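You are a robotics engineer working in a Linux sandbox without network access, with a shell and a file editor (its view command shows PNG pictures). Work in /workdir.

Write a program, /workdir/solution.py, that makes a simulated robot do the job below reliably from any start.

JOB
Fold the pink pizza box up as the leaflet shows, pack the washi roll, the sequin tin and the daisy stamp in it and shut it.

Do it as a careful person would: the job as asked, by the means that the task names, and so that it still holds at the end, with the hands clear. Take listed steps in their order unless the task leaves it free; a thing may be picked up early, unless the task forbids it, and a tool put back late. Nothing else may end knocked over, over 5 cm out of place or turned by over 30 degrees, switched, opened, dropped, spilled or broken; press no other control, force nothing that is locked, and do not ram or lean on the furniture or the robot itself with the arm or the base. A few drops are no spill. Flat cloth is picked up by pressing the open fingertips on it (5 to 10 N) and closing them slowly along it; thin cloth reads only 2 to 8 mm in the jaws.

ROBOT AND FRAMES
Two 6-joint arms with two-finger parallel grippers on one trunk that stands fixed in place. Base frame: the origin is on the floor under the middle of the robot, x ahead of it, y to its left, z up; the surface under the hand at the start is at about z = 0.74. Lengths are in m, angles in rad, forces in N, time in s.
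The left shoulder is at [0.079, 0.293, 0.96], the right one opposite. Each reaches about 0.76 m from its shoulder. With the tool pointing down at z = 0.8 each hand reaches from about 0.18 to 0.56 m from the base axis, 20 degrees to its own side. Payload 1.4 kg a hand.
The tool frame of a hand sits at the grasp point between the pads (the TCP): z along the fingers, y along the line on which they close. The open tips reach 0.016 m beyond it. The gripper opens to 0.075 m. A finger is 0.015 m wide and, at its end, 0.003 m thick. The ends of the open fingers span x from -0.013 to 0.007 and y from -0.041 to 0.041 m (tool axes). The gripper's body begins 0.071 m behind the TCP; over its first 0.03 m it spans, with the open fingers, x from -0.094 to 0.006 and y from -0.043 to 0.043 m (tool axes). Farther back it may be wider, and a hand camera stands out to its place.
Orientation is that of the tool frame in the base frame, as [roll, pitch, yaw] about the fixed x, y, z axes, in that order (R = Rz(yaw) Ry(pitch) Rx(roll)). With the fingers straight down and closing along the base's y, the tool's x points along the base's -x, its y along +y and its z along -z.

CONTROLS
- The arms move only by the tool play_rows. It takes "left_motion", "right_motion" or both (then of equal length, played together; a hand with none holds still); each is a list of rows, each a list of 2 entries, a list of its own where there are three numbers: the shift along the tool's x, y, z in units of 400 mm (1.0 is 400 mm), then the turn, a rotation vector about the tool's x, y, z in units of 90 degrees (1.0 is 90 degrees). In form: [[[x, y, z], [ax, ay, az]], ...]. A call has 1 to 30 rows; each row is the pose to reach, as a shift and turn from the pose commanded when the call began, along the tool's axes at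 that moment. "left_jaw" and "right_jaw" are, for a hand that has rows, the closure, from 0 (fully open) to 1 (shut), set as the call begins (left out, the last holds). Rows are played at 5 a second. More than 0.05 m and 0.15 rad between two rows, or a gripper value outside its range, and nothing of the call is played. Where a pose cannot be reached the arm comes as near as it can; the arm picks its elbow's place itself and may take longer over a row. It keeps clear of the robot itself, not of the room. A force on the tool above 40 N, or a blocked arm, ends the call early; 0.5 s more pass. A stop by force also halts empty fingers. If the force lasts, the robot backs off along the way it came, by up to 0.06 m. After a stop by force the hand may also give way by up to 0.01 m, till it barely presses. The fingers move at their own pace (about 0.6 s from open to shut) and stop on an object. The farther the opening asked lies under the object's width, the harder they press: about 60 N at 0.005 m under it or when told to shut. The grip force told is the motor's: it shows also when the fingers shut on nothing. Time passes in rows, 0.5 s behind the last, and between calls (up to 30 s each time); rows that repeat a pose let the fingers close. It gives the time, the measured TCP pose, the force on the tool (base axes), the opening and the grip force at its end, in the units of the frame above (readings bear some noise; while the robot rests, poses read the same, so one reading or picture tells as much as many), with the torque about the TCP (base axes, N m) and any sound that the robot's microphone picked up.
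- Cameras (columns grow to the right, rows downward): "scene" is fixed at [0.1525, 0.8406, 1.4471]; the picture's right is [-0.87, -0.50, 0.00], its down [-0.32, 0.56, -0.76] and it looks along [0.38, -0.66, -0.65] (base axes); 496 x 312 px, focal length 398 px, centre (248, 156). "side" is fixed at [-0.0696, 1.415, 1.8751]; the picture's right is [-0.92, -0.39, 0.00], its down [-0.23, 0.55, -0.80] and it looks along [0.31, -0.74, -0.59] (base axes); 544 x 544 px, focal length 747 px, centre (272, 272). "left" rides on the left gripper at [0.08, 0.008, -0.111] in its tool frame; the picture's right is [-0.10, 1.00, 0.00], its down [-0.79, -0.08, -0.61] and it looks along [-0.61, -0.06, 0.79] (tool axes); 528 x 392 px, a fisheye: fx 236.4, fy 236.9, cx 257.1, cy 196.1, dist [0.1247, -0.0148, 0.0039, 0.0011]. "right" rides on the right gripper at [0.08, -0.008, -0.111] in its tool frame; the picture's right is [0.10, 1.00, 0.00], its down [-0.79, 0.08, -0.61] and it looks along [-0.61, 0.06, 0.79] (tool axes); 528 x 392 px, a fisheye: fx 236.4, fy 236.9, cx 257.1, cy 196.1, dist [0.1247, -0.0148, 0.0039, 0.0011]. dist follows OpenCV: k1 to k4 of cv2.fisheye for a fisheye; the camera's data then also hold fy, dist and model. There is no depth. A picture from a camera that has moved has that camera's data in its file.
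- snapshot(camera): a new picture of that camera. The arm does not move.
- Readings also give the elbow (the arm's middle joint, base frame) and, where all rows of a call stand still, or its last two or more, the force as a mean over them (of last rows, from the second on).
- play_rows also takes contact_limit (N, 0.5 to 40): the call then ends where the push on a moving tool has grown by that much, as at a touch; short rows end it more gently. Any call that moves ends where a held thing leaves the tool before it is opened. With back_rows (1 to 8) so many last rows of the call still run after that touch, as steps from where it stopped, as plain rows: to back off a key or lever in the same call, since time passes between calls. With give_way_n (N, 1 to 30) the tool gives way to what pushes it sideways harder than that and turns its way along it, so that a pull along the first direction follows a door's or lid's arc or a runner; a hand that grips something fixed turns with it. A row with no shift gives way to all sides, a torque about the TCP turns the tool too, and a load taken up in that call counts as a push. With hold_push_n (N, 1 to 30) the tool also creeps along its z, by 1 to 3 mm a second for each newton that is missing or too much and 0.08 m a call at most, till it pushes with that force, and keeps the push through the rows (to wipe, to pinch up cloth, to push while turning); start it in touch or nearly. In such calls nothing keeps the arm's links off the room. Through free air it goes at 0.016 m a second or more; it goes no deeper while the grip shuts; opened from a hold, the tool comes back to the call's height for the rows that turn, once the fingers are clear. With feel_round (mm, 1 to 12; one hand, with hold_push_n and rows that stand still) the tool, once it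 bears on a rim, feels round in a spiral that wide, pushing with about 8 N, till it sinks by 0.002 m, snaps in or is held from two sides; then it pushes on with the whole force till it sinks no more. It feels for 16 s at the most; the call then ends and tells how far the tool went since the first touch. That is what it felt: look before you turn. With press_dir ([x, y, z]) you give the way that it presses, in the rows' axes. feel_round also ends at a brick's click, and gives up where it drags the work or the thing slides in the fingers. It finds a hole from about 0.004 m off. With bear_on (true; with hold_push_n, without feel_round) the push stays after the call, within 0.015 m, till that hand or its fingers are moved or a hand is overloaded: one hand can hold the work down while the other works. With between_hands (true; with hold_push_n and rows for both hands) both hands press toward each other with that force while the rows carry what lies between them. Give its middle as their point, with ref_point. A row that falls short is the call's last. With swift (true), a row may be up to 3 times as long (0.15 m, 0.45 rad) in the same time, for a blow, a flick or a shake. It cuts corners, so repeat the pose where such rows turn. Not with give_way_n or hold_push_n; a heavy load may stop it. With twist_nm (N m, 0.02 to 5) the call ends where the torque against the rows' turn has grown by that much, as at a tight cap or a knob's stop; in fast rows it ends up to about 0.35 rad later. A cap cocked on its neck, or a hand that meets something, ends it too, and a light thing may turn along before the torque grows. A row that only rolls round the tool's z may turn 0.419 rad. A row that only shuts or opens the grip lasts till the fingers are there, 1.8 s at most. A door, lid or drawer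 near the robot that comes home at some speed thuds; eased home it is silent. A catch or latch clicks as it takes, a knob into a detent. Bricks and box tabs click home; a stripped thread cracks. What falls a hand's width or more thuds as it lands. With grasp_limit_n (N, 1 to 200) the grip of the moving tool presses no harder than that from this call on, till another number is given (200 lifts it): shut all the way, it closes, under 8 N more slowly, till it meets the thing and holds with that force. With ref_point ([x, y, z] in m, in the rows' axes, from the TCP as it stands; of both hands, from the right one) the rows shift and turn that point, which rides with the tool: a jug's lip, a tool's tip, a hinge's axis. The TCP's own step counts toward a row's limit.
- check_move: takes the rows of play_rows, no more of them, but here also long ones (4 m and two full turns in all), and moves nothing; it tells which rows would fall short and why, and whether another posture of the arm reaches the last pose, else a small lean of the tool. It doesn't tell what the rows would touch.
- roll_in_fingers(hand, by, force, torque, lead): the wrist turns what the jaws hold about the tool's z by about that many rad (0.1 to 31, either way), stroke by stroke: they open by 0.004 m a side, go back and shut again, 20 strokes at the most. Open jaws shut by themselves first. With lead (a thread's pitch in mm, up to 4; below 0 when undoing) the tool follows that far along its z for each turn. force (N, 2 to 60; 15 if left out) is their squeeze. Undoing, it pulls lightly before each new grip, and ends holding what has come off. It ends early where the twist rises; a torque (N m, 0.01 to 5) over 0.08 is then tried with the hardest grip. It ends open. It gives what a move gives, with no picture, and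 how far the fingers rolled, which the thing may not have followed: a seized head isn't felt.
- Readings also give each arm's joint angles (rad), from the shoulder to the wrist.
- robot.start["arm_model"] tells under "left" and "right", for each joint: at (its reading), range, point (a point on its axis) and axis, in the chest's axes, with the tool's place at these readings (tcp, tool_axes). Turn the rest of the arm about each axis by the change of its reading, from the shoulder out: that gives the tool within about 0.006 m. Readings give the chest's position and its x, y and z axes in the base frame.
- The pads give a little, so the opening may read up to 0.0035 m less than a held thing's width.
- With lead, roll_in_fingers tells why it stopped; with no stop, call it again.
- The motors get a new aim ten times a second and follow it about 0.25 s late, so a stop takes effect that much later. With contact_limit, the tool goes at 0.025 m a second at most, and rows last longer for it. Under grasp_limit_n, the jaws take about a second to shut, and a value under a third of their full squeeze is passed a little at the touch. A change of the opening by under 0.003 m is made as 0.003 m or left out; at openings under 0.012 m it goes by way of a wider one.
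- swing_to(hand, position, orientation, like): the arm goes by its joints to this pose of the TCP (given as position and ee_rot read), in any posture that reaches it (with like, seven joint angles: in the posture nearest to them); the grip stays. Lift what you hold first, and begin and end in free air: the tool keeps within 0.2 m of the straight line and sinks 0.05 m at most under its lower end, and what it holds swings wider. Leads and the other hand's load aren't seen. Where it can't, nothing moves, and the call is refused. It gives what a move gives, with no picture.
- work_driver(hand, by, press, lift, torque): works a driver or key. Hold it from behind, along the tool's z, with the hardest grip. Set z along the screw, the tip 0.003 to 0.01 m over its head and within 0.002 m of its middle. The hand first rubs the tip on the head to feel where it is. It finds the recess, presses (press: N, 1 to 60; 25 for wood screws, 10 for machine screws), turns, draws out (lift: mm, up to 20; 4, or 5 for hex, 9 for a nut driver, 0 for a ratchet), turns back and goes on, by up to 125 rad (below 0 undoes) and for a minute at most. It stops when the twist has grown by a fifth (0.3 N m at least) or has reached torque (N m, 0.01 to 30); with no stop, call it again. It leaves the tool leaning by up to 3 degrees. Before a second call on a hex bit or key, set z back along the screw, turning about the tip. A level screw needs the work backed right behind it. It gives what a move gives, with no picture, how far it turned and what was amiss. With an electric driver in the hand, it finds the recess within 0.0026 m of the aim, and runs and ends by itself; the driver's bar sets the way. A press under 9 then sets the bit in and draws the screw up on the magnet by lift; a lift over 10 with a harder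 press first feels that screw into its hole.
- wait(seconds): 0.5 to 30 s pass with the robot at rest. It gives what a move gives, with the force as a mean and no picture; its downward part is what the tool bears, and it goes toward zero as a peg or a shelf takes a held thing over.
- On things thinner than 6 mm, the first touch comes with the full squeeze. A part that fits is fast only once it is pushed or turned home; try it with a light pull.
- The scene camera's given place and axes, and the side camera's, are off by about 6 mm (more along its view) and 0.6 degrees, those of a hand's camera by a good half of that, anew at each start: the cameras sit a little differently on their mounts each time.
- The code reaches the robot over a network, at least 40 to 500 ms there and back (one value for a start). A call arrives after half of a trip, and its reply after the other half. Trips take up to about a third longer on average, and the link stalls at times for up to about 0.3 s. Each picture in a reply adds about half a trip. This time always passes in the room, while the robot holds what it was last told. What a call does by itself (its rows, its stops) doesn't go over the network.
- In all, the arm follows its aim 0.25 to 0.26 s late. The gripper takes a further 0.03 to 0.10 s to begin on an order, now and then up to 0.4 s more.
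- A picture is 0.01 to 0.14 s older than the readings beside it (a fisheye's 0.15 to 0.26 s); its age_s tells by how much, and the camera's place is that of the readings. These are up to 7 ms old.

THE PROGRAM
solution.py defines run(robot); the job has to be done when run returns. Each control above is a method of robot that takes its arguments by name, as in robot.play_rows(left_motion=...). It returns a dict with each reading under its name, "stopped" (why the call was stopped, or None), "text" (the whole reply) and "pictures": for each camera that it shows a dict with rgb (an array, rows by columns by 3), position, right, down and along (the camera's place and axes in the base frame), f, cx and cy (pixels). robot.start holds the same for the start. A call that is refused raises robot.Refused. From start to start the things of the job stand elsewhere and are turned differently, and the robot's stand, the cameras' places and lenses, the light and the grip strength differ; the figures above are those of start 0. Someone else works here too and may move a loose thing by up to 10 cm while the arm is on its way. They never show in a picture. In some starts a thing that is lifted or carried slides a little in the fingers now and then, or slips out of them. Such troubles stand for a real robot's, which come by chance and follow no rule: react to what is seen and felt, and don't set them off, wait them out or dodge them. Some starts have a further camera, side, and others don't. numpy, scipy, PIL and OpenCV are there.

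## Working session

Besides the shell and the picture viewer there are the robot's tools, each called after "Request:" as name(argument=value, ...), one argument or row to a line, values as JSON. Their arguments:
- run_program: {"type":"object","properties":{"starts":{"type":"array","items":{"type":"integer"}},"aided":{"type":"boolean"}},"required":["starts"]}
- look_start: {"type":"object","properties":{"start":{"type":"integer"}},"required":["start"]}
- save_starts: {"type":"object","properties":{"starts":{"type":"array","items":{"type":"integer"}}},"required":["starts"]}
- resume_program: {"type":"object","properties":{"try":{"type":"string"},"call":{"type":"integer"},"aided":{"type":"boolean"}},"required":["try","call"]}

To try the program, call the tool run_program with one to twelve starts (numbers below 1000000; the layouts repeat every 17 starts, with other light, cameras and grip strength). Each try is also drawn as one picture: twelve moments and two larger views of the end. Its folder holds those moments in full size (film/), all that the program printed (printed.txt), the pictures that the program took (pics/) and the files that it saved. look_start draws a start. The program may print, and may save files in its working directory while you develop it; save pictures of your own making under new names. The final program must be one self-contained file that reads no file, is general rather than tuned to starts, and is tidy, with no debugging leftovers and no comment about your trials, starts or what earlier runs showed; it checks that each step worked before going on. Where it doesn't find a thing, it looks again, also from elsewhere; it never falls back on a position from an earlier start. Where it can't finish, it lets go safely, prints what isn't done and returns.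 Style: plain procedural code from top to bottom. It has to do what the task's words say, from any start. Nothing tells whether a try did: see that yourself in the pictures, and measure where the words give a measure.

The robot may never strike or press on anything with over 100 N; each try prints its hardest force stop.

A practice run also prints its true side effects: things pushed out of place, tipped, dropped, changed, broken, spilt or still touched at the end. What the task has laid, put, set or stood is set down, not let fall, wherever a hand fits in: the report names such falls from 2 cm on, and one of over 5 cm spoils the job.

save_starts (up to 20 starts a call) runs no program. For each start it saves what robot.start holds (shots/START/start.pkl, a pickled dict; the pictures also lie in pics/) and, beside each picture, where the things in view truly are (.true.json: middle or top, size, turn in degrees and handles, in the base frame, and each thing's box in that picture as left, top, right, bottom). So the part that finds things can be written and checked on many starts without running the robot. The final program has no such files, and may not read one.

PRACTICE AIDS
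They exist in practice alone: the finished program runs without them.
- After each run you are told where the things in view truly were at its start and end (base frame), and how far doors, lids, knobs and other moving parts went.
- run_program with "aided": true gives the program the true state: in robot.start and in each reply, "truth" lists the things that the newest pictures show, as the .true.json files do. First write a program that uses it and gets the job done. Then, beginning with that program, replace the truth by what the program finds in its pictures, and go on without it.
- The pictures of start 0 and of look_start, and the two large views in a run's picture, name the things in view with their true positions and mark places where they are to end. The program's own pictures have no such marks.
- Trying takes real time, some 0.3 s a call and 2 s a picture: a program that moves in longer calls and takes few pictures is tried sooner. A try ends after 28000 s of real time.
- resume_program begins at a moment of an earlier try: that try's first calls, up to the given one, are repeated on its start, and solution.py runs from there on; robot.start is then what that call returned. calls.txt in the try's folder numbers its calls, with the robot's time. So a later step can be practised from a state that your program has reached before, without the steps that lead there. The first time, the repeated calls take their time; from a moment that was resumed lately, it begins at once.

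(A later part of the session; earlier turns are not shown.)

Request:
run_program(
  starts=[1,3,4,5,9,14],
  aided=true,
)

```text
start 1: the program ran to its end; ended at 1425 s after 577 calls; force stops 0; side effects: none; picture: runs/080_start1/film.png
truly, at the start (base frame, m): pink pizza box middle [0.448, 0.274, 0.741], turned -7.0 degrees; washi roll middle [0.357, -0.138, 0.752], turned -96.0 degrees; pink pizza box inside top [0.449, 0.276, 0.743], turned -7.0 degrees; sequin tin middle [0.427, -0.169, 0.752], turned -84.0 degrees; daisy stamp middle [0.5, -0.157, 0.753], turned -104.0 degrees; pink pizza box left front ear middle [0.337, 0.192, 0.741], turned to -0.0 degrees (shut 90.0, open 0.0); goods tray middle [0.428, -0.157, 0.746], turned -96.0 degrees; pink pizza box left side middle [0.348, 0.286, 0.741], turned to -0.0 degrees (shut 90.0, open 0.0); pink pizza box wall top middle [0.434, 0.154, 0.741], turned to -0.0 degrees (shut 90.0, open 0.0); pink pizza box front wall middle [0.437, 0.182, 0.741], turned to -0.0 degrees (shut 90.0, open 0.0); pink pizza box inner wall middle [0.431, 0.128, 0.741], turned to 0.0 degrees (shut 90.0, open 0.0); pink pizza box left back ear middle [0.36, 0.378, 0.741], turned to 0.0 degrees (shut 90.0, open 0.0); pink pizza box right front ear middle [0.537, 0.168, 0.741], turned to -0.0 degrees (shut 90.0, open 0.0); pink pizza box back wall middle [0.46, 0.367, 0.741], turned to -0.0 degrees (shut 90.0, open 0.0); pink pizza box right side middle [0.548, 0.262, 0.741], turned to -0.0 degrees (shut 90.0, open 0.0); pink pizza box left lid wing middle [0.381, 0.468, 0.741], turned to 0.0 degrees (shut 90.0, open 0.0)
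truly, at the end (base frame, m): pink pizza box middle [0.413, 0.178, 0.741], turned 9.0 degrees; washi roll middle [0.404, 0.215, 0.751], turned -14.0 degrees; sequin tin middle [0.385, 0.167, 0.751], turned 12.0 degrees; daisy stamp middle [0.44, 0.17, 0.752], turned 174.0 degrees; pink pizza box left back ear middle [0.353, 0.235, 0.766], turned to 89.5 degrees (shut 90.0, open 0.0); pink pizza box back wall middle [0.402, 0.246, 0.766], turned to 89.0 degrees (shut 90.0, open 0.0); pink pizza box wall top middle [0.423, 0.112, 0.79], turned to 81.3 degrees (shut 90.0, open 0.0); pink pizza box front wall middle [0.423, 0.109, 0.766], turned to 89.5 degrees (shut 90.0, open 0.0); pink pizza box inner wall middle [0.422, 0.116, 0.767], turned to 97.7 degrees (shut 90.0, open 0.0); pink pizza box lid flap middle [0.421, 0.12, 0.769], turned to 88.7 degrees (shut 90.0, open 0.0); goods tray middle [0.429, -0.154, 0.746], turned -96.0 degrees; pink pizza box lid middle [0.412, 0.183, 0.789], turned to 91.3 degrees (shut 90.0, open 0.0); pink pizza box left side middle [0.337, 0.166, 0.766], turned to 89.2 degrees (shut 90.0, open 0.0); pink pizza box left lid wing middle [0.341, 0.17, 0.771], turned to 88.6 degrees (shut 90.0, open 0.0); pink pizza box right lid wing middle [0.483, 0.191, 0.771], turned to 89.9 degrees (shut 90.0, open 0.0); pink pizza box right side middle [0.489, 0.189, 0.766], turned to 89.2 degrees (shut 90.0, open 0.0)
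truly, parts that move: pink pizza box left front ear turns from 90 (shut) to 0 (open) degrees: -0 at the start, -13 to 144.2 on the way, 89.6 at the end; pink pizza box left side turns from 90 (shut) to 0 (open) degrees: -0 at the start, -0.1 to 142.5 on the way, 89.2 at the end; pink pizza box wall top turns from 90 (shut) to 0 (open) degrees: -0 at the start, -0.7 to 98.6 on the way, 81.3 at the end; pink pizza box front wall turns from 90 (shut) to 0 (open) degrees: -0 at the start, -1.6 to 91.6 on the way, 89.5 at the end; pink pizza box inner wall turns from 90 (shut) to 0 (open) degrees: 0 at the start, 0 to 108 on the way, 97.7 at the end; pink pizza box left back ear turns from 90 (shut) to 0 (open) degrees: 0 at the start, -13.3 to 146.2 on the way, 89.5 at the end; pink pizza box right front ear turns from 90 (shut) to 0 (open) degrees: -0 at the start, -11.3 to 148.9 on the way, 89.6 at the end; pink pizza box back wall turns from 90 (shut) to 0 (open) degrees: -0 at the start, -1.4 to 90.5 on the way, 89 at the end
all steps done | retries: 4

start 3: the program ran to its end; ended at 1322 s after 445 calls; force stops 0; side effects: none; picture: runs/080_start3/film.png
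truly, at the start (base frame, m): pink pizza box middle [0.443, 0.106, 0.741], turned -74.0 degrees; washi roll middle [0.613, -0.11, 0.752], turned -172.0 degrees; pink pizza box inside top [0.444, 0.106, 0.743], turned -74.0 degrees; sequin tin middle [0.599, -0.185, 0.752], turned -160.0 degrees; daisy stamp middle [0.629, -0.253, 0.753], turned -180.0 degrees; pink pizza box inner wall middle [0.3, 0.066, 0.741], turned to -0.0 degrees (shut 90.0, open 0.0); pink pizza box wall top middle [0.326, 0.073, 0.741], turned to -0.0 degrees (shut 90.0, open 0.0); pink pizza box front wall middle [0.353, 0.081, 0.741], turned to -0.0 degrees (shut 90.0, open 0.0); pink pizza box right front ear middle [0.378, -0.017, 0.741], turned to -0.0 degrees (shut 90.0, open 0.0); pink pizza box left front ear middle [0.324, 0.177, 0.741], turned to -0.0 degrees (shut 90.0, open 0.0); pink pizza box right side middle [0.469, 0.009, 0.741], turned to -0.0 degrees (shut 90.0, open 0.0); pink pizza box left side middle [0.416, 0.203, 0.741], turned to -0.0 degrees (shut 90.0, open 0.0); pink pizza box back wall middle [0.532, 0.131, 0.741], turned to -0.0 degrees (shut 90.0, open 0.0); pink pizza box right back ear middle [0.559, 0.034, 0.741], turned to 0.0 degrees (shut 90.0, open 0.0); pink pizza box left back ear middle [0.505, 0.227, 0.741], turned to 0.0 degrees (shut 90.0, open 0.0); goods tray middle [0.611, -0.183, 0.746], turned -172.0 degrees
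truly, at the end (base frame, m): pink pizza box middle [0.42, 0.172, 0.741], turned 9.0 degrees; washi roll middle [0.41, 0.211, 0.751], turned -104.0 degrees; sequin tin middle [0.391, 0.166, 0.751], turned -56.0 degrees; daisy stamp middle [0.45, 0.166, 0.752], turned 173.0 degrees; pink pizza box left back ear middle [0.36, 0.229, 0.766], turned to 89.6 degrees (shut 90.0, open 0.0); pink pizza box left front ear middle [0.383, 0.099, 0.766], turned to 89.6 degrees (shut 90.0, open 0.0); pink pizza box back wall middle [0.409, 0.24, 0.766], turned to 89.9 degrees (shut 90.0, open 0.0); pink pizza box wall top middle [0.43, 0.107, 0.79], turned to 86.7 degrees (shut 90.0, open 0.0); pink pizza box front wall middle [0.43, 0.103, 0.766], turned to 89.4 degrees (shut 90.0, open 0.0); pink pizza box inner wall middle [0.429, 0.11, 0.766], turned to 92.4 degrees (shut 90.0, open 0.0); pink pizza box lid flap middle [0.429, 0.114, 0.767], turned to 88.7 degrees (shut 90.0, open 0.0); pink pizza box right back ear middle [0.459, 0.245, 0.766], turned to 89.6 degrees (shut 90.0, open 0.0); pink pizza box left side middle [0.344, 0.16, 0.766], turned to 89.3 degrees (shut 90.0, open 0.0); pink pizza box left lid wing middle [0.348, 0.163, 0.77], turned to 88.9 degrees (shut 90.0, open 0.0); pink pizza box lid middle [0.419, 0.177, 0.788], turned to 91.4 degrees (shut 90.0, open 0.0); pink pizza box right front ear middle [0.477, 0.114, 0.766], turned to 89.6 degrees (shut 90.0, open 0.0)
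truly, parts that move: pink pizza box inner wall turns from 90 (shut) to 0 (open) degrees: -0 at the start, -0 to 109.4 on the way, 92.4 at the end; pink pizza box wall top turns from 90 (shut) to 0 (open) degrees: -0 at the start, -0.3 to 97.6 on the way, 86.7 at the end; pink pizza box front wall turns from 90 (shut) to 0 (open) degrees: -0 at the start, -1 to 91.2 on the way, 89.4 at the end; pink pizza box right front ear turns from 90 (shut) to 0 (open) degrees: -0 at the start, -11.8 to 148.1 on the way, 89.6 at the end; pink pizza box left front ear turns from 90 (shut) to 0 (open) degrees: -0 at the start, -11.9 to 148.6 on the way, 89.6 at the end; pink pizza box right side turns from 90 (shut) to 0 (open) degrees: -0 at the start, -0 to 142 on the way, 89.3 at the end; pink pizza box left side turns from 90 (shut) to 0 (open) degrees: -0 at the start, -0 to 142 on the way, 89.3 at the end; pink pizza box back wall turns from 90 (shut) to 0 (open) degrees: -0 at the start, -0.9 to 90.5 on the way, 89.9 at the end
all steps done | retries: 0

start 4: the program ran to its end; ended at 1296 s after 503 calls; force stops 0; side effects: none; picture: runs/080_start4/film.png
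truly, at the start (base frame, m): pink pizza box middle [0.273, 0.241, 0.741], turned -45.0 degrees; washi roll middle [0.293, -0.051, 0.752], turned -103.0 degrees; pink pizza box inside top [0.274, 0.243, 0.743], turned -45.0 degrees; sequin tin middle [0.357, -0.091, 0.752], turned -91.0 degrees; daisy stamp middle [0.432, -0.088, 0.753], turned -111.0 degrees; pink pizza box back wall middle [0.339, 0.307, 0.741], turned to -0.0 degrees (shut 90.0, open 0.0); goods tray middle [0.36, -0.079, 0.746], turned -103.0 degrees; pink pizza box right side middle [0.344, 0.17, 0.741], turned to -0.0 degrees (shut 90.0, open 0.0); pink pizza box right back ear middle [0.41, 0.236, 0.741], turned to 0.0 degrees (shut 90.0, open 0.0); pink pizza box left side middle [0.202, 0.313, 0.741], turned to -0.0 degrees (shut 90.0, open 0.0); pink pizza box front wall middle [0.207, 0.176, 0.741], turned to -0.0 degrees (shut 90.0, open 0.0); pink pizza box left back ear middle [0.268, 0.378, 0.741], turned to 0.0 degrees (shut 90.0, open 0.0); pink pizza box lid middle [0.401, 0.37, 0.741], turned to 0.0 degrees (shut 90.0, open 0.0); pink pizza box wall top middle [0.188, 0.156, 0.741], turned to -0.0 degrees (shut 90.0, open 0.0); pink pizza box right front ear middle [0.277, 0.103, 0.741], turned to -0.0 degrees (shut 90.0, open 0.0); pink pizza box left front ear middle [0.135, 0.245, 0.741], turned to -0.0 degrees (shut 90.0, open 0.0)
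truly, at the end (base frame, m): pink pizza box middle [0.422, 0.168, 0.741], turned 8.0 degrees; washi roll middle [0.413, 0.207, 0.751], turned -59.0 degrees; pink pizza box inside top [0.421, 0.169, 0.743], turned 8.0 degrees; sequin tin middle [0.395, 0.158, 0.751], turned -11.0 degrees; daisy stamp middle [0.45, 0.162, 0.752], turned 176.0 degrees; goods tray middle [0.362, -0.08, 0.746], turned -103.0 degrees; pink pizza box left back ear middle [0.363, 0.226, 0.766], turned to 89.6 degrees (shut 90.0, open 0.0); pink pizza box left front ear middle [0.384, 0.096, 0.766], turned to 89.6 degrees (shut 90.0, open 0.0); pink pizza box back wall middle [0.412, 0.236, 0.766], turned to 89.9 degrees (shut 90.0, open 0.0); pink pizza box wall top middle [0.431, 0.102, 0.79], turned to 87.2 degrees (shut 90.0, open 0.0); pink pizza box front wall middle [0.431, 0.099, 0.766], turned to 89.4 degrees (shut 90.0, open 0.0); pink pizza box inner wall middle [0.43, 0.106, 0.766], turned to 92.0 degrees (shut 90.0, open 0.0); pink pizza box right back ear middle [0.462, 0.24, 0.766], turned to 89.6 degrees (shut 90.0, open 0.0); pink pizza box lid flap middle [0.43, 0.109, 0.767], turned to 89.0 degrees (shut 90.0, open 0.0); pink pizza box left side middle [0.346, 0.157, 0.766], turned to 89.3 degrees (shut 90.0, open 0.0); pink pizza box left lid wing middle [0.35, 0.16, 0.77], turned to 89.2 degrees (shut 90.0, open 0.0)
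truly, parts that move: pink pizza box back wall turns from 90 (shut) to 0 (open) degrees: -0 at the start, -1 to 90.5 on the way, 89.9 at the end; pink pizza box right side turns from 90 (shut) to 0 (open) degrees: -0 at the start, -0 to 142.7 on the way, 89.3 at the end; pink pizza box right back ear turns from 90 (shut) to 0 (open) degrees: 0 at the start, -13.5 to 145.4 on the way, 89.6 at the end; pink pizza box left side turns from 90 (shut) to 0 (open) degrees: -0 at the start, -0 to 141.8 on the way, 89.3 at the end; pink pizza box front wall turns from 90 (shut) to 0 (open) degrees: -0 at the start, -0.6 to 91 on the way, 89.4 at the end; pink pizza box left back ear turns from 90 (shut) to 0 (open) degrees: 0 at the start, -11.7 to 146.8 on the way, 89.6 at the end; pink pizza box lid turns from 90 (shut) to 0 (open) degrees: 0 at the start, -2.6 to 91.2 on the way, 91.2 at the end; pink pizza box wall top turns from 90 (shut) to 0 (open) degrees: -0 at the start, -0.4 to 97.7 on the way, 87.2 at the end
all steps done | retries: 2

start 5: the program ran to its end; ended at 1239 s after 485 calls; force stops 0; side effects: none; picture: runs/080_start5/film.png
truly, at the start (base frame, m): pink pizza box middle [0.51, 0.081, 0.741], turned -46.0 degrees; washi roll middle [0.491, -0.198, 0.752], turned -138.0 degrees; pink pizza box inside top [0.511, 0.082, 0.743], turned -46.0 degrees; sequin tin middle [0.522, -0.267, 0.752], turned -126.0 degrees; daisy stamp middle [0.586, -0.307, 0.753], turned -146.0 degrees; pink pizza box left front ear middle [0.372, 0.088, 0.741], turned to -0.0 degrees (shut 90.0, open 0.0); pink pizza box inner wall middle [0.403, -0.021, 0.741], turned to 0.0 degrees (shut 90.0, open 0.0); goods tray middle [0.531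, -0.259, 0.746], turned -138.0 degrees; pink pizza box wall top middle [0.423, -0.002, 0.741], turned to -0.0 degrees (shut 90.0, open 0.0); pink pizza box front wall middle [0.443, 0.017, 0.741], turned to -0.0 degrees (shut 90.0, open 0.0); pink pizza box right front ear middle [0.511, -0.057, 0.741], turned to -0.0 degrees (shut 90.0, open 0.0); pink pizza box left side middle [0.441, 0.154, 0.741], turned to -0.0 degrees (shut 90.0, open 0.0); pink pizza box left back ear middle [0.508, 0.218, 0.741], turned to 0.0 degrees (shut 90.0, open 0.0); pink pizza box right side middle [0.58, 0.008, 0.741], turned to -0.0 degrees (shut 90.0, open 0.0); pink pizza box back wall middle [0.578, 0.145, 0.741], turned to -0.0 degrees (shut 90.0, open 0.0); pink pizza box right back ear middle [0.647, 0.072, 0.741], turned to 0.0 degrees (shut 90.0, open 0.0)
truly, at the end (base frame, m): washi roll middle [0.408, 0.211, 0.751], turned -54.0 degrees; pink pizza box inside top [0.417, 0.175, 0.743], turned 8.0 degrees; sequin tin middle [0.389, 0.159, 0.751], turned -17.0 degrees; daisy stamp middle [0.443, 0.166, 0.752], turned 173.0 degrees; pink pizza box left back ear middle [0.359, 0.231, 0.766], turned to 89.6 degrees (shut 90.0, open 0.0); pink pizza box back wall middle [0.407, 0.241, 0.766], turned to 89.8 degrees (shut 90.0, open 0.0); pink pizza box wall top middle [0.427, 0.108, 0.79], turned to 87.8 degrees (shut 90.0, open 0.0); pink pizza box front wall middle [0.428, 0.104, 0.766], turned to 89.4 degrees (shut 90.0, open 0.0); pink pizza box inner wall middle [0.427, 0.111, 0.766], turned to 91.3 degrees (shut 90.0, open 0.0); pink pizza box lid flap middle [0.426, 0.115, 0.769], turned to 89.4 degrees (shut 90.0, open 0.0); pink pizza box left side middle [0.342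, 0.162, 0.766], turned to 89.2 degrees (shut 90.0, open 0.0); pink pizza box left lid wing middle [0.346, 0.165, 0.771], turned to 89.2 degrees (shut 90.0, open 0.0); pink pizza box lid middle [0.417, 0.178, 0.789], turned to 90.8 degrees (shut 90.0, open 0.0); pink pizza box right lid wing middle [0.488, 0.186, 0.771], turned to 90.0 degrees (shut 90.0, open 0.0); pink pizza box right side middle [0.494, 0.184, 0.766], turned to 89.2 degrees (shut 90.0, open 0.0); goods tray middle [0.532, -0.255, 0.746], turned -138.0 degrees
truly, parts that move: pink pizza box left front ear turns from 90 (shut) to 0 (open) degrees: -0 at the start, -11.8 to 147.8 on the way, 89.6 at the end; pink pizza box inner wall turns from 90 (shut) to 0 (open) degrees: 0 at the start, 0 to 109.4 on the way, 91.3 at the end; pink pizza box wall top turns from 90 (shut) to 0 (open) degrees: -0 at the start, -0.3 to 97.5 on the way, 87.8 at the end; pink pizza box front wall turns from 90 (shut) to 0 (open) degrees: -0 at the start, -0.1 to 91.2 on the way, 89.4 at the end; pink pizza box right front ear turns from 90 (shut) to 0 (open) degrees: -0 at the start, -11.3 to 148.1 on the way, 89.6 at the end; pink pizza box left side turns from 90 (shut) to 0 (open) degrees: -0 at the start, -0 to 142 on the way, 89.2 at the end; pink pizza box left back ear turns from 90 (shut) to 0 (open) degrees: 0 at the start, -12.1 to 148.1 on the way, 89.6 at the end; pink pizza box right side turns from 90 (shut) to 0 (open) degrees: -0 at the start, -0.1 to 141.8 on the way, 89.2 at the end
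all steps done | retries: 0

start 9: the program ran to its end; ended at 1111 s after 448 calls; force stops 1, the hardest at 40 N; side effects: none; picture: runs/080_start9/film.png
truly, at the start (base frame, m): pink pizza box middle [0.398, 0.118, 0.741], turned -132.0 degrees; washi roll middle [0.24, -0.28, 0.752], turned -53.0 degrees; pink pizza box inside top [0.4, 0.117, 0.743], turned -132.0 degrees; sequin tin middle [0.312, -0.256, 0.752], turned -41.0 degrees; daisy stamp middle [0.358, -0.197, 0.753], turned -61.0 degrees; pink pizza box right front ear middle [0.261, 0.106, 0.741], turned to -0.0 degrees (shut 90.0, open 0.0); pink pizza box right side middle [0.331, 0.043, 0.741], turned to -0.0 degrees (shut 90.0, open 0.0); goods tray middle [0.305, -0.247, 0.746], turned -53.0 degrees; pink pizza box front wall middle [0.329, 0.18, 0.741], turned to -0.0 degrees (shut 90.0, open 0.0); pink pizza box right back ear middle [0.401, -0.019, 0.741], turned to 0.0 degrees (shut 90.0, open 0.0); pink pizza box wall top middle [0.308, 0.198, 0.741], turned to -0.0 degrees (shut 90.0, open 0.0); pink pizza box inner wall middle [0.288, 0.216, 0.741], turned to 0.0 degrees (shut 90.0, open 0.0); pink pizza box back wall middle [0.468, 0.056, 0.741], turned to -0.0 degrees (shut 90.0, open 0.0); pink pizza box right lid wing middle [0.476, -0.072, 0.741], turned to 0.0 degrees (shut 90.0, open 0.0); pink pizza box left front ear middle [0.395, 0.256, 0.741], turned to -0.0 degrees (shut 90.0, open 0.0); pink pizza box left side middle [0.466, 0.193, 0.741], turned to -0.0 degrees (shut 90.0, open 0.0)
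truly, at the end (base frame, m): pink pizza box middle [0.331, 0.153, 0.742], turned 5.0 degrees; washi roll middle [0.24, -0.28, 0.752], turned -53.0 degrees; pink pizza box inside top [0.331, 0.154, 0.743], turned 5.0 degrees; sequin tin middle [0.312, -0.256, 0.752], turned -41.0 degrees; daisy stamp middle [0.358, -0.197, 0.753], turned -61.0 degrees; pink pizza box lid flap middle [0.309, 0.417, 0.742], turned to 0.3 degrees (shut 90.0, open 0.0); goods tray middle [0.305, -0.247, 0.746], turned -53.0 degrees; pink pizza box lid middle [0.316, 0.333, 0.742], turned to 0.0 degrees (shut 90.0, open 0.0); pink pizza box left lid wing middle [0.226, 0.329, 0.742], turned to 0.4 degrees (shut 90.0, open 0.0); pink pizza box right lid wing middle [0.405, 0.344, 0.742], turned to 0.5 degrees (shut 90.0, open 0.0); pink pizza box back wall middle [0.323, 0.246, 0.742], turned to -0.0 degrees (shut 90.0, open 0.0); pink pizza box right back ear middle [0.376, 0.227, 0.767], turned to 79.9 degrees (shut 90.0, open 0.0); pink pizza box left back ear middle [0.273, 0.216, 0.768], turned to 86.6 degrees (shut 90.0, open 0.0); pink pizza box wall top middle [0.339, 0.049, 0.778], turned to 55.8 degrees (shut 90.0, open 0.0); pink pizza box inner wall middle [0.338, 0.065, 0.8], turned to 29.9 degrees (shut 90.0, open 0.0); pink pizza box front wall middle [0.338, 0.066, 0.758], turned to 43.1 degrees (shut 90.0, open 0.0)
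truly, parts that move: pink pizza box right front ear turns from 90 (shut) to 0 (open) degrees: -0 at the start, -19.1 to 148.9 on the way, 87.6 at the end; pink pizza box right side turns from 90 (shut) to 0 (open) degrees: -0 at the start, -0.7 to 144.8 on the way, 86.2 at the end; pink pizza box front wall turns from 90 (shut) to 0 (open) degrees: -0 at the start, -1.7 to 93.3 on the way, 43.1 at the end; pink pizza box right back ear turns from 90 (shut) to 0 (open) degrees: 0 at the start, -19.5 to 135.9 on the way, 79.9 at the end; pink pizza box wall top turns from 90 (shut) to 0 (open) degrees: -0 at the start, -0.3 to 98.2 on the way, 55.8 at the end; pink pizza box inner wall turns from 90 (shut) to 0 (open) degrees: 0 at the start, 0 to 56.6 on the way, 29.9 at the end; pink pizza box back wall turns from 90 (shut) to 0 (open) degrees: -0 at the start, -1.3 to 1.7 on the way, -0 at the end; pink pizza box right lid wing turns from 90 (shut) to 0 (open) degrees: 0 at the start, 0 to 0.8 on the way, 0.5 at the end
FAILED roll the inner wall over | retries: 6

start 14: the program ran to its end; ended at 1338 s after 517 calls; force stops 0; side effects: none; picture: runs/080_start14/film.png
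truly, at the start (base frame, m): pink pizza box middle [0.46, 0.279, 0.741], turned -160.0 degrees; washi roll middle [0.593, -0.082, 0.752], turned 99.0 degrees; pink pizza box inside top [0.461, 0.277, 0.743], turned -160.0 degrees; sequin tin middle [0.518, -0.07, 0.752], turned 111.0 degrees; daisy stamp middle [0.45, -0.101, 0.753], turned 91.0 degrees; pink pizza box right back ear middle [0.398, 0.157, 0.741], turned to 0.0 degrees (shut 90.0, open 0.0); pink pizza box right side middle [0.366, 0.244, 0.741], turned to -0.0 degrees (shut 90.0, open 0.0); goods tray middle [0.52, -0.082, 0.746], turned 99.0 degrees; pink pizza box right lid wing middle [0.439, 0.075, 0.741], turned to 0.0 degrees (shut 90.0, open 0.0); pink pizza box right front ear middle [0.333, 0.333, 0.741], turned to -0.0 degrees (shut 90.0, open 0.0); pink pizza box back wall middle [0.492, 0.191, 0.741], turned to -0.0 degrees (shut 90.0, open 0.0); pink pizza box lid flap middle [0.551, 0.03, 0.741], turned to 0.0 degrees (shut 90.0, open 0.0); pink pizza box lid middle [0.522, 0.108, 0.741], turned to 0.0 degrees (shut 90.0, open 0.0); pink pizza box front wall middle [0.428, 0.366, 0.741], turned to -0.0 degrees (shut 90.0, open 0.0); pink pizza box wall top middle [0.419, 0.392, 0.741], turned to -0.0 degrees (shut 90.0, open 0.0); pink pizza box inner wall middle [0.41, 0.417, 0.741], turned to 0.0 degrees (shut 90.0, open 0.0)
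truly, at the end (base frame, m): pink pizza box middle [0.347, 0.152, 0.741], turned 12.0 degrees; washi roll middle [0.336, 0.185, 0.751], turned 176.0 degrees; pink pizza box inside top [0.347, 0.153, 0.743], turned 12.0 degrees; sequin tin middle [0.321, 0.132, 0.751], turned -159.0 degrees; daisy stamp middle [0.45, -0.099, 0.753], turned 92.0 degrees; pink pizza box lid flap middle [0.305, 0.358, 0.861], turned to 64.2 degrees (shut 90.0, open 0.0); pink pizza box lid middle [0.315, 0.31, 0.806], turned to -0.1 degrees (shut 90.0, open 0.0); pink pizza box right lid wing middle [0.387, 0.316, 0.822], turned to 89.1 degrees (shut 90.0, open 0.0); pink pizza box left lid wing middle [0.245, 0.287, 0.822], turned to 89.6 degrees (shut 90.0, open 0.0); pink pizza box back wall middle [0.329, 0.239, 0.755], turned to 34.9 degrees (shut 90.0, open 0.0); pink pizza box right back ear middle [0.382, 0.228, 0.766], turned to 87.0 degrees (shut 90.0, open 0.0); pink pizza box left back ear middle [0.285, 0.207, 0.766], turned to 87.9 degrees (shut 90.0, open 0.0); goods tray middle [0.519, -0.079, 0.746], turned 100.0 degrees; pink pizza box left front ear middle [0.314, 0.078, 0.766], turned to 89.6 degrees (shut 90.0, open 0.0); pink pizza box wall top middle [0.36, 0.087, 0.79], turned to 88.2 degrees (shut 90.0, open 0.0); pink pizza box front wall middle [0.361, 0.084, 0.766], turned to 89.4 degrees (shut 90.0, open 0.0)
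truly, parts that move: pink pizza box right back ear turns from 90 (shut) to 0 (open) degrees: 0 at the start, -13.2 to 146.8 on the way, 87 at the end; pink pizza box right side turns from 90 (shut) to 0 (open) degrees: -0 at the start, -0 to 142.5 on the way, 89.2 at the end; pink pizza box right lid wing turns from 90 (shut) to 0 (open) degrees: 0 at the start, 0 to 151.5 on the way, 89.1 at the end; pink pizza box right front ear turns from 90 (shut) to 0 (open) degrees: -0 at the start, -13 to 147.8 on the way, 89.6 at the end; pink pizza box back wall turns from 90 (shut) to 0 (open) degrees: -0 at the start, -1.2 to 88.3 on the way, 34.9 at the end; pink pizza box lid flap turns from 90 (shut) to 0 (open) degrees: 0 at the start, -5.4 to 109.7 on the way, 64.2 at the end; pink pizza box lid turns from 90 (shut) to 0 (open) degrees: 0 at the start, -1.9 to 12.7 on the way, -0.1 at the end; pink pizza box front wall turns from 90 (shut) to 0 (open) degrees: -0 at the start, -0.2 to 90.9 on the way, 89.4 at the end
FAILED pack the daisy stamp | retries: 3
```

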